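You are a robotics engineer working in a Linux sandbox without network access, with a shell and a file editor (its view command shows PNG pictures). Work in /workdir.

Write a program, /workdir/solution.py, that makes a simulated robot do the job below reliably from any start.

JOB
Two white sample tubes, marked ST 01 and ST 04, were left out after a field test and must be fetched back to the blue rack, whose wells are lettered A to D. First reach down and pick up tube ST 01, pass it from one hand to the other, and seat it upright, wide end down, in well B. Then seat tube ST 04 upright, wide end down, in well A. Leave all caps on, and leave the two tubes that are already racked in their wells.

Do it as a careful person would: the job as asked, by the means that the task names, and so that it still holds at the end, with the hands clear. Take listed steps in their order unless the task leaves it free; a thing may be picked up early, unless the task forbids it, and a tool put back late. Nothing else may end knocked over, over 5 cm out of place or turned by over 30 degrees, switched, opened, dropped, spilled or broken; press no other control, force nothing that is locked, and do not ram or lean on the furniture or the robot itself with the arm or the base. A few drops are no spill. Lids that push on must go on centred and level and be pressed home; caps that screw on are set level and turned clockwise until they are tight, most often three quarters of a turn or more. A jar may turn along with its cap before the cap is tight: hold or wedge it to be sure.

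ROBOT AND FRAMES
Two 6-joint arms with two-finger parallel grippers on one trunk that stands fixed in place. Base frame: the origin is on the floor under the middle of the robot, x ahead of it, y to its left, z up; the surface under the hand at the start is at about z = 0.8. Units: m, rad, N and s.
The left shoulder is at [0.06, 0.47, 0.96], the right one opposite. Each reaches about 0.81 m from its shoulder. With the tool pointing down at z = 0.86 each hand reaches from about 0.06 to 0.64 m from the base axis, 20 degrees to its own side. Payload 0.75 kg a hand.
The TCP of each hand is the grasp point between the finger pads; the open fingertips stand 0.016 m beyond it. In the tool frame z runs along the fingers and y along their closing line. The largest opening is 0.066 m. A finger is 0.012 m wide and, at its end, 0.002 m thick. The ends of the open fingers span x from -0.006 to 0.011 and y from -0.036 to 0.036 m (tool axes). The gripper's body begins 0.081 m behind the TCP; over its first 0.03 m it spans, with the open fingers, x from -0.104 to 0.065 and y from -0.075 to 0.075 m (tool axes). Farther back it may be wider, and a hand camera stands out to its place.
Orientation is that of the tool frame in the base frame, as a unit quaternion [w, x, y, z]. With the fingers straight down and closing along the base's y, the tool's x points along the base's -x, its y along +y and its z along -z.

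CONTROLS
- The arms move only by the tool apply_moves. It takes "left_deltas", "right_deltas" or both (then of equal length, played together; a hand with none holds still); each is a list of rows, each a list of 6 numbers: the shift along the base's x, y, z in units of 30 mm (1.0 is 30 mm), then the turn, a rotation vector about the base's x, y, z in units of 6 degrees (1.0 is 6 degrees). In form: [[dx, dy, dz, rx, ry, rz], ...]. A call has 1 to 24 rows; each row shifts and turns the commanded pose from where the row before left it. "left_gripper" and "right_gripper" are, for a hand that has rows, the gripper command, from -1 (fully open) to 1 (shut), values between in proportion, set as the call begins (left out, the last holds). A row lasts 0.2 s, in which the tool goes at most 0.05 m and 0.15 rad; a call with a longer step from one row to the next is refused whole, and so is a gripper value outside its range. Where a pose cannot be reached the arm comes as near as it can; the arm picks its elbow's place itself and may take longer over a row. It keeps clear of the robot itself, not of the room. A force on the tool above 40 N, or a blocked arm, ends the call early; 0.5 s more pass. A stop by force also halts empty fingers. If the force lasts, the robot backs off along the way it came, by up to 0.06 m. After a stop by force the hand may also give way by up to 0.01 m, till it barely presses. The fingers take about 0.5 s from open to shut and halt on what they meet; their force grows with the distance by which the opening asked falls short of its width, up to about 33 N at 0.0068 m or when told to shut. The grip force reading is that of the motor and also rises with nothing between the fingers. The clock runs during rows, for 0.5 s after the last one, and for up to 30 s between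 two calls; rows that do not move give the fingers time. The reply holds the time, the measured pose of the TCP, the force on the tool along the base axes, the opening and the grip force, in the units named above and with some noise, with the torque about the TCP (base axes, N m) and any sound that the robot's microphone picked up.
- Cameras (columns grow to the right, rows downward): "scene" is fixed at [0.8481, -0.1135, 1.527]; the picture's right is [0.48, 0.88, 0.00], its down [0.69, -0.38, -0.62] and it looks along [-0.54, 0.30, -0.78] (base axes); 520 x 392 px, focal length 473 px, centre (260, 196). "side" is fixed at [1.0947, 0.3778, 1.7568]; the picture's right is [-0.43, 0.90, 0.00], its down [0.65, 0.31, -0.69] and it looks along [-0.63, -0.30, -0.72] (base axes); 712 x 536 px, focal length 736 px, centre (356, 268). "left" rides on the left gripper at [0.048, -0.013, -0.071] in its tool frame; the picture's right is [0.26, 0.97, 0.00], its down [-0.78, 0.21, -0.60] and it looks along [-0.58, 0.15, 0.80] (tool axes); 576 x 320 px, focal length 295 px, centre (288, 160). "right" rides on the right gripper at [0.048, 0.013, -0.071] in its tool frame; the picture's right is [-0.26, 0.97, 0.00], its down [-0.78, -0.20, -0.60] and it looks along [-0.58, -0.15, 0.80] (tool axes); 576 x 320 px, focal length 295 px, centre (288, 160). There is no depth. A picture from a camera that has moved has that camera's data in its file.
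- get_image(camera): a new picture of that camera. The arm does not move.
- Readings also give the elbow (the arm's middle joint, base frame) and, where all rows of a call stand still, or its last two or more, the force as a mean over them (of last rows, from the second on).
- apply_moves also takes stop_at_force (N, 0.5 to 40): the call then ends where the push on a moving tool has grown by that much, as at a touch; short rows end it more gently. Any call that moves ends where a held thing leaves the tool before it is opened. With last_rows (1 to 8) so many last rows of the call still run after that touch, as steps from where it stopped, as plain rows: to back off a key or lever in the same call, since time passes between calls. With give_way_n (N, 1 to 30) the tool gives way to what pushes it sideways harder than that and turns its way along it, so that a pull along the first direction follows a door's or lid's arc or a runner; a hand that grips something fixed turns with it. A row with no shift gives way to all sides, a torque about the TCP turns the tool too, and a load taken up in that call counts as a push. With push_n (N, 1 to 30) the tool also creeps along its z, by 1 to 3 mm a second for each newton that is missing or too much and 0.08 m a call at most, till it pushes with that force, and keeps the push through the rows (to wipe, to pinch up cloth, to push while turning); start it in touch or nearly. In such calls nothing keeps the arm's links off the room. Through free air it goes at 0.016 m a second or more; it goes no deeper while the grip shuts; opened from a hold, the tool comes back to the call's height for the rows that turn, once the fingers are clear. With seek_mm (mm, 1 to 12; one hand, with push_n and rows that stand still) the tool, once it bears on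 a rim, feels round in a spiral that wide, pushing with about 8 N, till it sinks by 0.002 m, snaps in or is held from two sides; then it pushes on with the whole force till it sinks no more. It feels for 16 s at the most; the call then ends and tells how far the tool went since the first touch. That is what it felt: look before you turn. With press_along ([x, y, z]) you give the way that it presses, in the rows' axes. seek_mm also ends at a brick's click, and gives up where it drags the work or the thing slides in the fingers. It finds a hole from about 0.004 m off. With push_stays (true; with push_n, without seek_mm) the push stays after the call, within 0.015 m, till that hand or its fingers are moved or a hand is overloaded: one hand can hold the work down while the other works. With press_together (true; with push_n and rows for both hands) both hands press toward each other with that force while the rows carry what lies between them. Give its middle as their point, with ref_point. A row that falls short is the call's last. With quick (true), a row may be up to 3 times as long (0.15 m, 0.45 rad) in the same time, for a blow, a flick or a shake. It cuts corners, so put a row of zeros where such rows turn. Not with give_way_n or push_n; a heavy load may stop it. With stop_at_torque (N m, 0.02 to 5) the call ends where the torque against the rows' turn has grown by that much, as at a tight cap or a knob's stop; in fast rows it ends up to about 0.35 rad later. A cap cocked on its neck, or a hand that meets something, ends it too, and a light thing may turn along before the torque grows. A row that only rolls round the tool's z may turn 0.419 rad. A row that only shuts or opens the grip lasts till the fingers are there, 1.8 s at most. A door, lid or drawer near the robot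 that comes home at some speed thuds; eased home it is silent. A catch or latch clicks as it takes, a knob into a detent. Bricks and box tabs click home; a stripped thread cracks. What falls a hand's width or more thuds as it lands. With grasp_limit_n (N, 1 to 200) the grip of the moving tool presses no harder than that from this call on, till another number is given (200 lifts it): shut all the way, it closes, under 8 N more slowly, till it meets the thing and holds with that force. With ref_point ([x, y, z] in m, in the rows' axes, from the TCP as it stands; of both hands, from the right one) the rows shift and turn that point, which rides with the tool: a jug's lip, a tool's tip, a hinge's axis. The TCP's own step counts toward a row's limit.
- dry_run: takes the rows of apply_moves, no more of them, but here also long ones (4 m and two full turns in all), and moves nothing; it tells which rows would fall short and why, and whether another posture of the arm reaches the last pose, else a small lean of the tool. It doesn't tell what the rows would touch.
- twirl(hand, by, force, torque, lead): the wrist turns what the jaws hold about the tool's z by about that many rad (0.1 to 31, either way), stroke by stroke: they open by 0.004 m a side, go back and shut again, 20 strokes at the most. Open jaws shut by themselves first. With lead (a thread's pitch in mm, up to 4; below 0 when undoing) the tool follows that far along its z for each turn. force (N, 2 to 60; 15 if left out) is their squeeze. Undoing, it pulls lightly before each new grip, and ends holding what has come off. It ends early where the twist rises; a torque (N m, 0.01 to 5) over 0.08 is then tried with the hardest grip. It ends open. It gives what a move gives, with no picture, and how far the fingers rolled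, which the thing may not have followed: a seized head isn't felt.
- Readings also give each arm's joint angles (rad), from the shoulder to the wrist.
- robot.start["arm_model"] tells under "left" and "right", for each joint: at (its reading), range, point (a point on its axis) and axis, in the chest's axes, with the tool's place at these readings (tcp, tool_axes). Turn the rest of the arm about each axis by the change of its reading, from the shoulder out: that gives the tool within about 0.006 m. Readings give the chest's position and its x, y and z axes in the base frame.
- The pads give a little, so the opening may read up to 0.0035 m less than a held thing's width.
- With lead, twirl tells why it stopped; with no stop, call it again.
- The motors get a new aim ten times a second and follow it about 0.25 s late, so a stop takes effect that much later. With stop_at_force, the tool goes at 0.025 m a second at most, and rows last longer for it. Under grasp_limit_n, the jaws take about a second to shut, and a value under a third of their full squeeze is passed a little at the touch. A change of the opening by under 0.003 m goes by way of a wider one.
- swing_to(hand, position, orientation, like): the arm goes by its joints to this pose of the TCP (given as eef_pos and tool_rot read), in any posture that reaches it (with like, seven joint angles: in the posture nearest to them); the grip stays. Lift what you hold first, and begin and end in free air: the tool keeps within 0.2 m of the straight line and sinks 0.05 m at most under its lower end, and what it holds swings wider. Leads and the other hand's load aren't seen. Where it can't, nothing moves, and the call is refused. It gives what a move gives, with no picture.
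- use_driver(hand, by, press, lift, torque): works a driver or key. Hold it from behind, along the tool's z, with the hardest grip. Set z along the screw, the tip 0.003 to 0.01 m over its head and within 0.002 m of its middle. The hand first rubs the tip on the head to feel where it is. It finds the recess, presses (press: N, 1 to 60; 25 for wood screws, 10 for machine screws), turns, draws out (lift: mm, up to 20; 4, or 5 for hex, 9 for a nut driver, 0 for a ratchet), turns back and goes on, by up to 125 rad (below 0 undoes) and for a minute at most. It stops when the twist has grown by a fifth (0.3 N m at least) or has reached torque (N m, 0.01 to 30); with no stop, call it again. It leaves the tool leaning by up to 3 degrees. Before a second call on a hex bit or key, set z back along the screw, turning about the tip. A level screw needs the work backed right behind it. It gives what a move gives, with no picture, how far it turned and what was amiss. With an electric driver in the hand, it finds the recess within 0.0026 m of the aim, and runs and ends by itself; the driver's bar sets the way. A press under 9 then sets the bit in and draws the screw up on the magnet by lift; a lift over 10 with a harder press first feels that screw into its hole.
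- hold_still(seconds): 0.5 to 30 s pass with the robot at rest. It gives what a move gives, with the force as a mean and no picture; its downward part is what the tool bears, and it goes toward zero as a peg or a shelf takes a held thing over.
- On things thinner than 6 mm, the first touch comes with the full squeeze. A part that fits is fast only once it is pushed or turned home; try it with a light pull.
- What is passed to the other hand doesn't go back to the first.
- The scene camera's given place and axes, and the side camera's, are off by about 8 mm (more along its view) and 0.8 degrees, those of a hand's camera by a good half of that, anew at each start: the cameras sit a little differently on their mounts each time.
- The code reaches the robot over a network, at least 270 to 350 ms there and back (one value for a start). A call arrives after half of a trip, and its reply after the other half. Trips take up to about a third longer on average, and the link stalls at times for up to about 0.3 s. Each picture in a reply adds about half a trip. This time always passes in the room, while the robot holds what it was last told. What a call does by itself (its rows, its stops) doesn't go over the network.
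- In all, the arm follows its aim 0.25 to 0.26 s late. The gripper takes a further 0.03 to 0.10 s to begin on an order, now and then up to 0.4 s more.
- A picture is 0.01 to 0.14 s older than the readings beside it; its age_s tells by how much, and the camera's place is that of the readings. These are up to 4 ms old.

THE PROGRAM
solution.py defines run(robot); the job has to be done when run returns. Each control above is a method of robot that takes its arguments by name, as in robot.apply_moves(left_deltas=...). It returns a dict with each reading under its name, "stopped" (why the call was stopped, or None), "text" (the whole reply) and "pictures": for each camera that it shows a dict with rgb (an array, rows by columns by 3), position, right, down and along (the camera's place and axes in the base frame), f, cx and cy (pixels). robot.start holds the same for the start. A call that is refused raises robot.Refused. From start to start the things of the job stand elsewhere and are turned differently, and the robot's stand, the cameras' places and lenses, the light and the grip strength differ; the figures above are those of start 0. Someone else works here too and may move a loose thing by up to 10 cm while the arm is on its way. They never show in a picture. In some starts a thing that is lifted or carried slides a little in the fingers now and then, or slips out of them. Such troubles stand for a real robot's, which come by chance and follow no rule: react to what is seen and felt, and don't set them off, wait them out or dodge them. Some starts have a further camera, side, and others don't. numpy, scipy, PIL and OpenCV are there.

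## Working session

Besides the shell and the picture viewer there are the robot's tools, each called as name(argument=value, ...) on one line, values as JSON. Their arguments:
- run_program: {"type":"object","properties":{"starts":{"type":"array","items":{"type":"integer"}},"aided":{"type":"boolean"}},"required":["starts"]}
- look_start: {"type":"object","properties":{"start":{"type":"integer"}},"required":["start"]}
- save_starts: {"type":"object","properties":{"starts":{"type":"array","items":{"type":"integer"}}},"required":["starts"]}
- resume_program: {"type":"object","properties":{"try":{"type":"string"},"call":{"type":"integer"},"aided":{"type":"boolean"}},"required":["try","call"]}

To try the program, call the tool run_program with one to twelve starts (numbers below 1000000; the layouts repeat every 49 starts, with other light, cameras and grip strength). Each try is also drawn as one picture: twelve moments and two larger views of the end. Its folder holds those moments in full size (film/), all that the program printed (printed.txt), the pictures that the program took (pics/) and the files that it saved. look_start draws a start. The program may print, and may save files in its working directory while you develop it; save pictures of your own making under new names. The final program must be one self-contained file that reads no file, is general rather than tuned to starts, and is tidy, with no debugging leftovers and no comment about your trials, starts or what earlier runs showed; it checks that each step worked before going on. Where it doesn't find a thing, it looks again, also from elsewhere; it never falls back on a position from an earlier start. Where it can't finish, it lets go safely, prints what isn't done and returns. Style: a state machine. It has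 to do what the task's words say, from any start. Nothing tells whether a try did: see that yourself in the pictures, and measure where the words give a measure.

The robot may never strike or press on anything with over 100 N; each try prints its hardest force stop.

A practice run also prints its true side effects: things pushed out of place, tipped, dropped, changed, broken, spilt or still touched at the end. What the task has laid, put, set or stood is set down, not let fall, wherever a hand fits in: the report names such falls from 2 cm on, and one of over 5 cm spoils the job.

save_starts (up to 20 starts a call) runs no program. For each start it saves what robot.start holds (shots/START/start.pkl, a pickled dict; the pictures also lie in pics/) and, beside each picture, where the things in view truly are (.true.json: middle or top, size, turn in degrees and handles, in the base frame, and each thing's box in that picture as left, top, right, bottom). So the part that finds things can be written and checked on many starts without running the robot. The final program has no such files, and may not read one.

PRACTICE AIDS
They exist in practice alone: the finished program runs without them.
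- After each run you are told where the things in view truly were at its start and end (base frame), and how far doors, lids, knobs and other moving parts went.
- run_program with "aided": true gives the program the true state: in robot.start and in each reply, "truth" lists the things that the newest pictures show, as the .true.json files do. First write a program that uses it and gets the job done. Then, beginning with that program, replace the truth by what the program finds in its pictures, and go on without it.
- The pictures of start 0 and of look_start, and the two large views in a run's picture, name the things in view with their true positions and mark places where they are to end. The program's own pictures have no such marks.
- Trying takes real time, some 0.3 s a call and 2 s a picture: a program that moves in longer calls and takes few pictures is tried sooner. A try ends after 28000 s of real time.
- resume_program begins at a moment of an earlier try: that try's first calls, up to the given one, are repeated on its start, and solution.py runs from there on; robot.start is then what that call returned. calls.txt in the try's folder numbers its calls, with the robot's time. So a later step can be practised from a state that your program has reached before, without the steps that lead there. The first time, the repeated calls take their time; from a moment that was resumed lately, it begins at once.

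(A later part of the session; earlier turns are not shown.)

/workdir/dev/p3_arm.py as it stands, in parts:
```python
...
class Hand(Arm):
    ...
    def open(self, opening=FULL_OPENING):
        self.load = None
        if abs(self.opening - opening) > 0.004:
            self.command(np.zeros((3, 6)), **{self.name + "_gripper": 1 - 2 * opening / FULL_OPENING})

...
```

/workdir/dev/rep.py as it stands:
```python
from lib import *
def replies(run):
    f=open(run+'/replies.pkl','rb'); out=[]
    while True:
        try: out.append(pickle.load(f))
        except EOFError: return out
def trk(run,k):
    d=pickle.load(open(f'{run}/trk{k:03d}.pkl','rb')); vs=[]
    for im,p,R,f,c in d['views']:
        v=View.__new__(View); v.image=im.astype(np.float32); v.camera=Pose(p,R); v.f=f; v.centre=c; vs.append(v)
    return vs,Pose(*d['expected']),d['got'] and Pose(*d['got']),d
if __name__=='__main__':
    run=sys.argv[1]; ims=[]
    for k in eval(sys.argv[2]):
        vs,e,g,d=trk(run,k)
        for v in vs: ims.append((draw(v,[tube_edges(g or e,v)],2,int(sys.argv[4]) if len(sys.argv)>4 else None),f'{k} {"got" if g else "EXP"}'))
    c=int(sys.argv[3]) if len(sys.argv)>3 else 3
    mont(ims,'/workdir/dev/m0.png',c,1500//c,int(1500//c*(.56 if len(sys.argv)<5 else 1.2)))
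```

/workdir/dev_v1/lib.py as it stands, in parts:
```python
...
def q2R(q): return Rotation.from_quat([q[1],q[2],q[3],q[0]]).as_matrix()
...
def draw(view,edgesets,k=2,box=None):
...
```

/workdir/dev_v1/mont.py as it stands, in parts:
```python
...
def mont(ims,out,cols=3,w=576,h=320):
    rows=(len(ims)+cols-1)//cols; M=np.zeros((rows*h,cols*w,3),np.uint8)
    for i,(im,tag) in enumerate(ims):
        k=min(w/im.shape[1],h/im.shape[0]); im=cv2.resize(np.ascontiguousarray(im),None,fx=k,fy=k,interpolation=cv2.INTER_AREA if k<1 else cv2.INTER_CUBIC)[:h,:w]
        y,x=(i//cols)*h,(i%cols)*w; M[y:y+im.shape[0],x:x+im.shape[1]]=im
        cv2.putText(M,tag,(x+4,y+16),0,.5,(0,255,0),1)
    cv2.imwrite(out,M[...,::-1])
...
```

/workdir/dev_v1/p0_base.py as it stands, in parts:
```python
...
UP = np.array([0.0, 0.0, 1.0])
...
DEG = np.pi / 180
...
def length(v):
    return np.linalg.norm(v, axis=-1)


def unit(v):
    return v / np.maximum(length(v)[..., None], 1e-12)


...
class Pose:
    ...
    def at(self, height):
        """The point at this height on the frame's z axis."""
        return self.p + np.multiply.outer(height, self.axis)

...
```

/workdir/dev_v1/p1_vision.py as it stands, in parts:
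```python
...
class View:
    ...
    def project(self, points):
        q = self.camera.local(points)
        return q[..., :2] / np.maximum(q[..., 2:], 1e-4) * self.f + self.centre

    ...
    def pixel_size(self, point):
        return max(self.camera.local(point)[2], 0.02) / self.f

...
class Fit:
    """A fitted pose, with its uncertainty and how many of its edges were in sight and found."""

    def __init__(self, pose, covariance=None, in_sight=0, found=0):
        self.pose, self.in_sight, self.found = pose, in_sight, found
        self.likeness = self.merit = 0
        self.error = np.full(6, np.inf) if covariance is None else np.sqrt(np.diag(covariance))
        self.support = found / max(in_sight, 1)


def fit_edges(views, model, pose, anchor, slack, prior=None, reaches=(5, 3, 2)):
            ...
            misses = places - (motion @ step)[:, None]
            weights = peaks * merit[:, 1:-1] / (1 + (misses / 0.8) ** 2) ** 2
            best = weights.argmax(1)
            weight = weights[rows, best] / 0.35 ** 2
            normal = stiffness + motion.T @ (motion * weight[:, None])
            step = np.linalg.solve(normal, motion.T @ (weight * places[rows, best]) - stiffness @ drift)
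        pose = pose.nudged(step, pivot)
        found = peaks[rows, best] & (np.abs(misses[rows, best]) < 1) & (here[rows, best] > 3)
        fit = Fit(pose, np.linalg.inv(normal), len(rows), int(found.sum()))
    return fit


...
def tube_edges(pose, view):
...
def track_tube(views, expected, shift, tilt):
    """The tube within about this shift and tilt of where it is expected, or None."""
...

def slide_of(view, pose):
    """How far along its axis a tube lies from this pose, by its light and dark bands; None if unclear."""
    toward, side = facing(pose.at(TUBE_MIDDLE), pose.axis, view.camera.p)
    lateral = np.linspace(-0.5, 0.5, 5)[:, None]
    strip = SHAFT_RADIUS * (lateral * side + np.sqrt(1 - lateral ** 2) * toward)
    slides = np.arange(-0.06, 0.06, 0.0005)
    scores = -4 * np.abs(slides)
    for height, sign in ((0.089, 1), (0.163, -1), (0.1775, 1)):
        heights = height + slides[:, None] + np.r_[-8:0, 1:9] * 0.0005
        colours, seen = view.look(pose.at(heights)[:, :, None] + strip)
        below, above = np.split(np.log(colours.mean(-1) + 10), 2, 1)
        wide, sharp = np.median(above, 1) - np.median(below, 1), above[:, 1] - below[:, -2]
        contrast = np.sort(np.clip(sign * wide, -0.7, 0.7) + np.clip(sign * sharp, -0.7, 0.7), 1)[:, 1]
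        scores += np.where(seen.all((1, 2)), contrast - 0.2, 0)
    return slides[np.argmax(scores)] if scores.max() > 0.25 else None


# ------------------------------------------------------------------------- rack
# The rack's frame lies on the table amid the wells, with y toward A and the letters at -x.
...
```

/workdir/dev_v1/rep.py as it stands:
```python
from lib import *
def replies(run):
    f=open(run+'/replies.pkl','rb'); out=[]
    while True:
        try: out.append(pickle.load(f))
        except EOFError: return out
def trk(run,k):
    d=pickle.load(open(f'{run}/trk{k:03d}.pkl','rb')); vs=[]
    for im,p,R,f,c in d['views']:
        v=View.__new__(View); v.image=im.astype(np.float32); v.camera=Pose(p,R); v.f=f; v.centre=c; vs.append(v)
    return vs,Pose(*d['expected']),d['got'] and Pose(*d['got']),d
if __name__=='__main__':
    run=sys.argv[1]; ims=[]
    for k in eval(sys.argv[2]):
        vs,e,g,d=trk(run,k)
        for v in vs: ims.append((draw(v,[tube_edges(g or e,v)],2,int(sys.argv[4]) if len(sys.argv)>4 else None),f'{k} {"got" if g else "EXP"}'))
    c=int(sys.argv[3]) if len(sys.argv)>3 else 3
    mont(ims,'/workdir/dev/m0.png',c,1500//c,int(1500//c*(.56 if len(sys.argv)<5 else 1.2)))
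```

View /workdir/dev/m0.png

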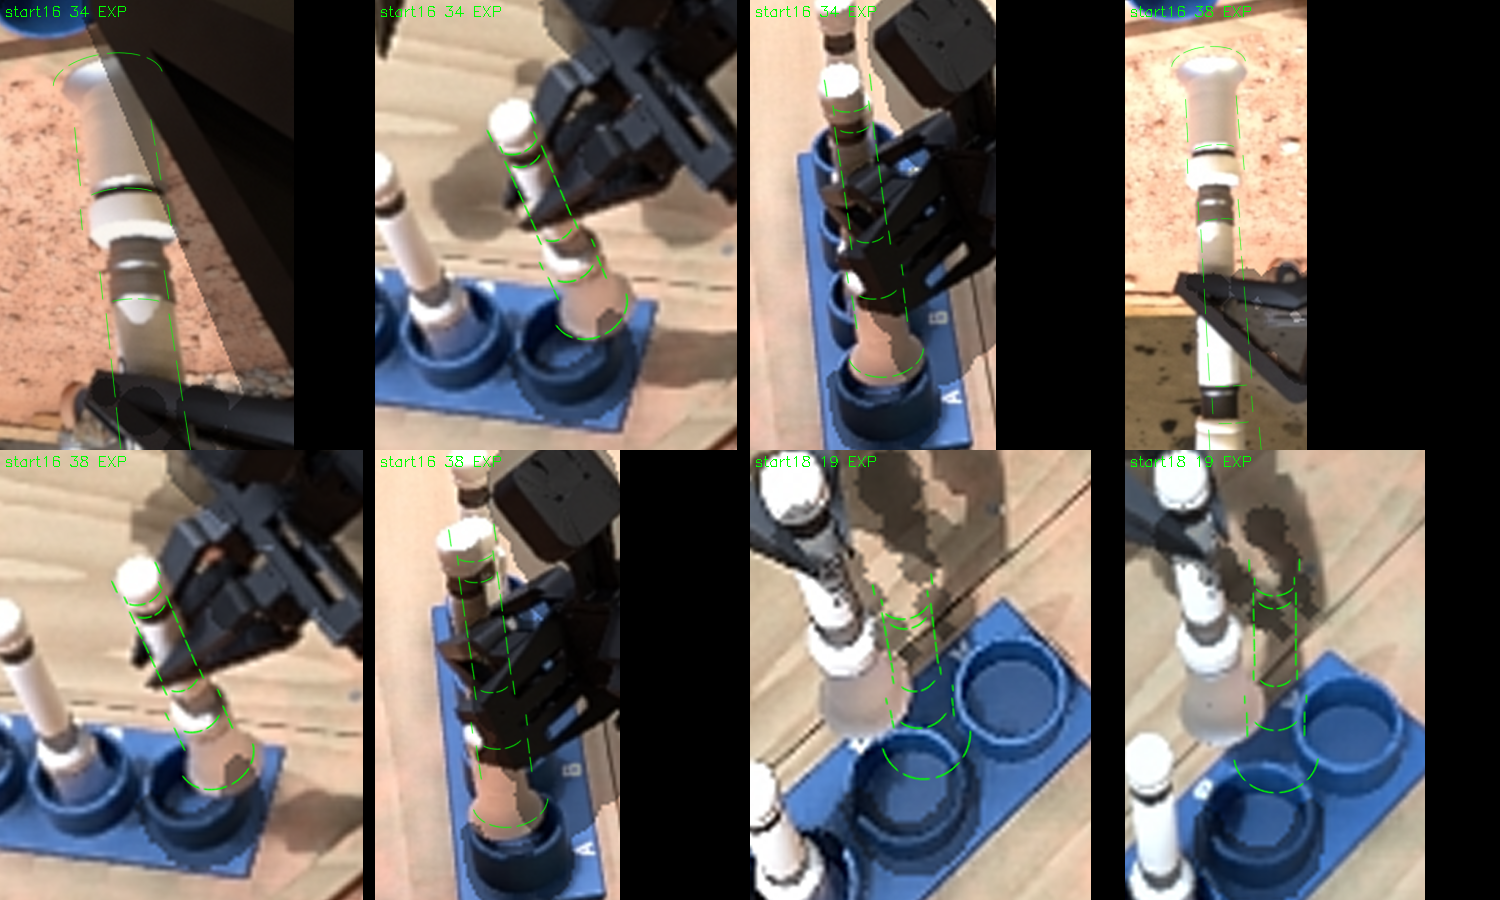

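```bash
cd /workdir/dev_v1; python rep.py ../runs/010_start24 "[16,18,19,20]" 2
```

```text
(no output)
```

View /workdir/dev/m0.png

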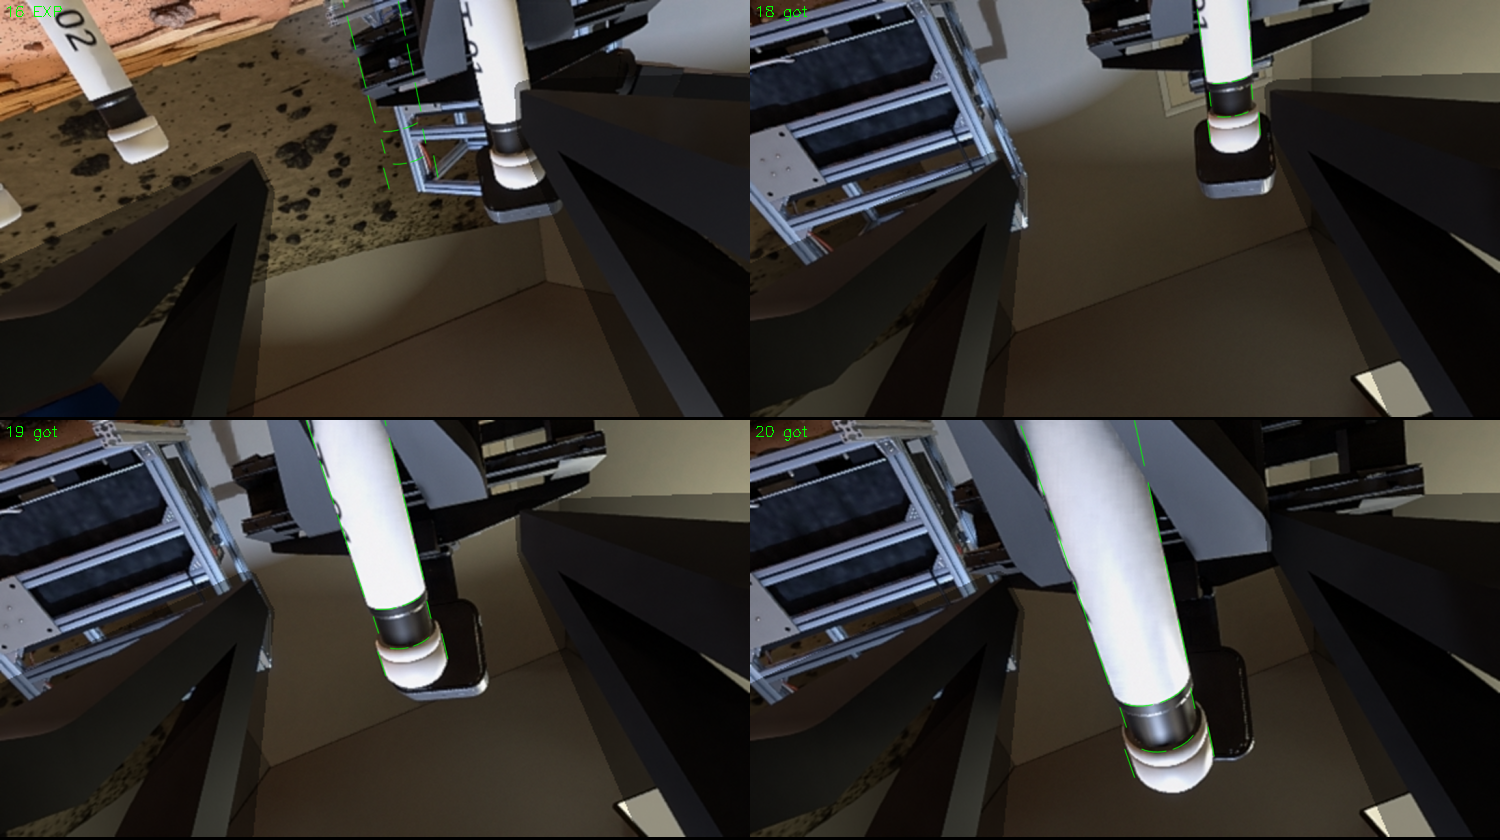

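View /workdir/runs/010_start24/film.png

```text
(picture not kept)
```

```bash
cd /workdir/dev_v1; python - <<'E'
from rep import *
R=replies('../runs/010_start24')
for i in (63,64,65,66):
    n,kw,r=R[i]; print(i,n,{k:(v if 'deltas' not in k else len(v)) for k,v in kw.items()},r['t'],r['left_width'],r['right_width'],r['right_grip_force'],r['right_ft_force']); 
print(R[64][2]['text'][:900])
import glob
for run in sorted(glob.glob('../runs/0[01]*/replies.pkl')):
    R=replies(run[:-12]); out=[]
    for i in range(2,len(R)):
        n,kw,r=R[i]
        g=[k for k in kw if 'gripper' in k]
        if g and kw[g[0]]==1:
            h=g[0].split('_')[0]; nxt=[x[2][h+'_width'] for x in R[i+1:i+4] if h+'_width' in x[2]]
            out.append('%.1f>%.1f F%.0f'%(r[h+'_width']*1000,nxt[0]*1000,r[h+'_grip_force']))
    print(run[8:19],out)
E
sed -n 60,66p ../runs/010_start24/calls.txt
```

```text
63 apply_moves {'right_deltas': 3} 122.5 0.0138 0.066 0.0 [-7.4, -8.4, 0.2]
64 apply_moves {'right_deltas': 5, 'right_gripper': 1.0} 129.2 0.0139 0.0387 32.9 [-6.7, -9.2, 0.4]
65 apply_moves {'left_deltas': 7} 131.5 0.0139 0.0386 33.0 [-8.8, -13.1, 5.8]
66 apply_moves {'left_deltas': 6} 133.6 0.0139 0.0385 33.5 [-7.2, -14.9, 11.0]
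t: 129.2
left_eef_pos: [0.2952, -0.0583, 1.0583]
left_tool_rot: [0.446, 0.463, 0.713, -0.281]
left_ft_force: [8.0, 0.0, -3.4]
left_mean force: [7.86, -1.89, -3.0]
left_torque: [-0.52, 0.49, -0.86]
left_width: 0.0139
left_grip_force: 33.0
left_joint angles: [1.157, 0.19, 0.0, 1.707, -0.129, 0.134, 0.122]
left_elbow: [0.1053, 0.3637, 1.241]
right_eef_pos: [0.2589, -0.0435, 1.1024]
right_tool_rot: [-0.379, 0.615, -0.419, -0.55]
right_ft_force: [-6.7, -9.2, 0.4]
right_mean force: [-7.54, -9.99, -0.11]
right_torque: [-0.07, -0.16, 0.69]
right_width: 0.0387
right_grip_force: 32.9
right_joint angles: [0.728, 0.106, 0.0, 1.904, -1.517, -1.201, 1.133]
right_elbow: [0.1302, -0.4077, 1.2545]
right joints allow a turn about the tool's z of: [1.92, -4.189]
chest position: [-0.0001, -0.0001, 0.96]
chest axes: [[1.0, 0.0, 0.0], [0.0, 1.0, 0.0], [0.0, 0.0, 1.0]]
006_start0/ ['14.9>14.9 F32', '12.8>12.8 F33', '14.1>14.1 F33']
008_start1/ ['15.2>15.2 F30', '13.9>13.9 F30', '14.7>14.7 F30']
008_start2/ ['14.8>14.8 F33', '13.9>13.9 F33', '13.8>13.8 F33']
008_start3/ ['15.1>15.0 F24', '13.5>13.4 F24', '16.5>16.5 F24']
008_start4/ []
008_start5/ ['14.4>14.4 F32', '13.5>13.5 F33', '14.0>14.0 F33']
008_start6/ ['14.3>14.3 F24', '13.1>13.0 F24', '13.9>13.9 F24']
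009_start10 ['15.3>15.3 F33', '14.1>14.1 F32', '13.7>13.7 F33']
009_start11 []
009_start12 ['15.1>15.1 F24', '14.0>14.0 F23', '14.2>14.2 F24']
009_start13 ['14.5>14.5 F33', '13.7>13.7 F33', '14.1>14.1 F33']
009_start14 ['14.4>14.5 F33', '14.0>14.0 F33', '14.2>14.2 F33']
009_start15 ['14.5>14.5 F34', '13.6>13.6 F33', '14.3>14.3 F33']
009_start4/ ['15.6>15.6 F32', '13.9>13.8 F32', '14.4>14.4 F32']
009_start7/ ['14.5>14.5 F20', '15.6>15.6 F20', '14.6>14.6 F20']
009_start8/ ['14.7>14.7 F33', '14.8>14.8 F33', '14.4>14.4 F33']
009_start9/ ['14.6>14.6 F26', '14.3>14.3 F26', '14.8>14.8 F26']
010_start16 ['13.7>13.7 F33', '13.2>13.2 F33', '14.1>14.1 F33']
010_start17 ['14.1>14.1 F32', '13.6>13.6 F34', '14.3>14.3 F33']
010_start18 ['14.7>14.7 F32', '13.1>13.0 F32']
010_start19 ['14.6>14.6 F33', '13.9>13.9 F33', '15.1>15.1 F33']
010_start20 ['15.0>15.0 F27', '14.6>14.6 F27', '14.1>14.1 F27']
010_start21 ['15.0>15.0 F23', '14.9>14.9 F23', '14.4>14.4 F23']
010_start22 ['14.3>14.3 F33', '14.0>14.0 F33', '14.4>14.4 F33']
010_start23 ['16.1>16.1 F33', '13.5>13.5 F33', '14.5>14.5 F32']
010_start24 ['14.0>14.0 F33', '38.7>38.6 F33']
010_start25 ['14.9>14.9 F22', '14.4>14.4 F22', '15.0>15.0 F22']
60 118.7 s apply_moves
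61 120.2 s apply_moves
62 120.5 s get_image
63 122.5 s apply_moves
64 129.2 s apply_moves
65 131.5 s apply_moves
66 133.6 s apply_moves
```

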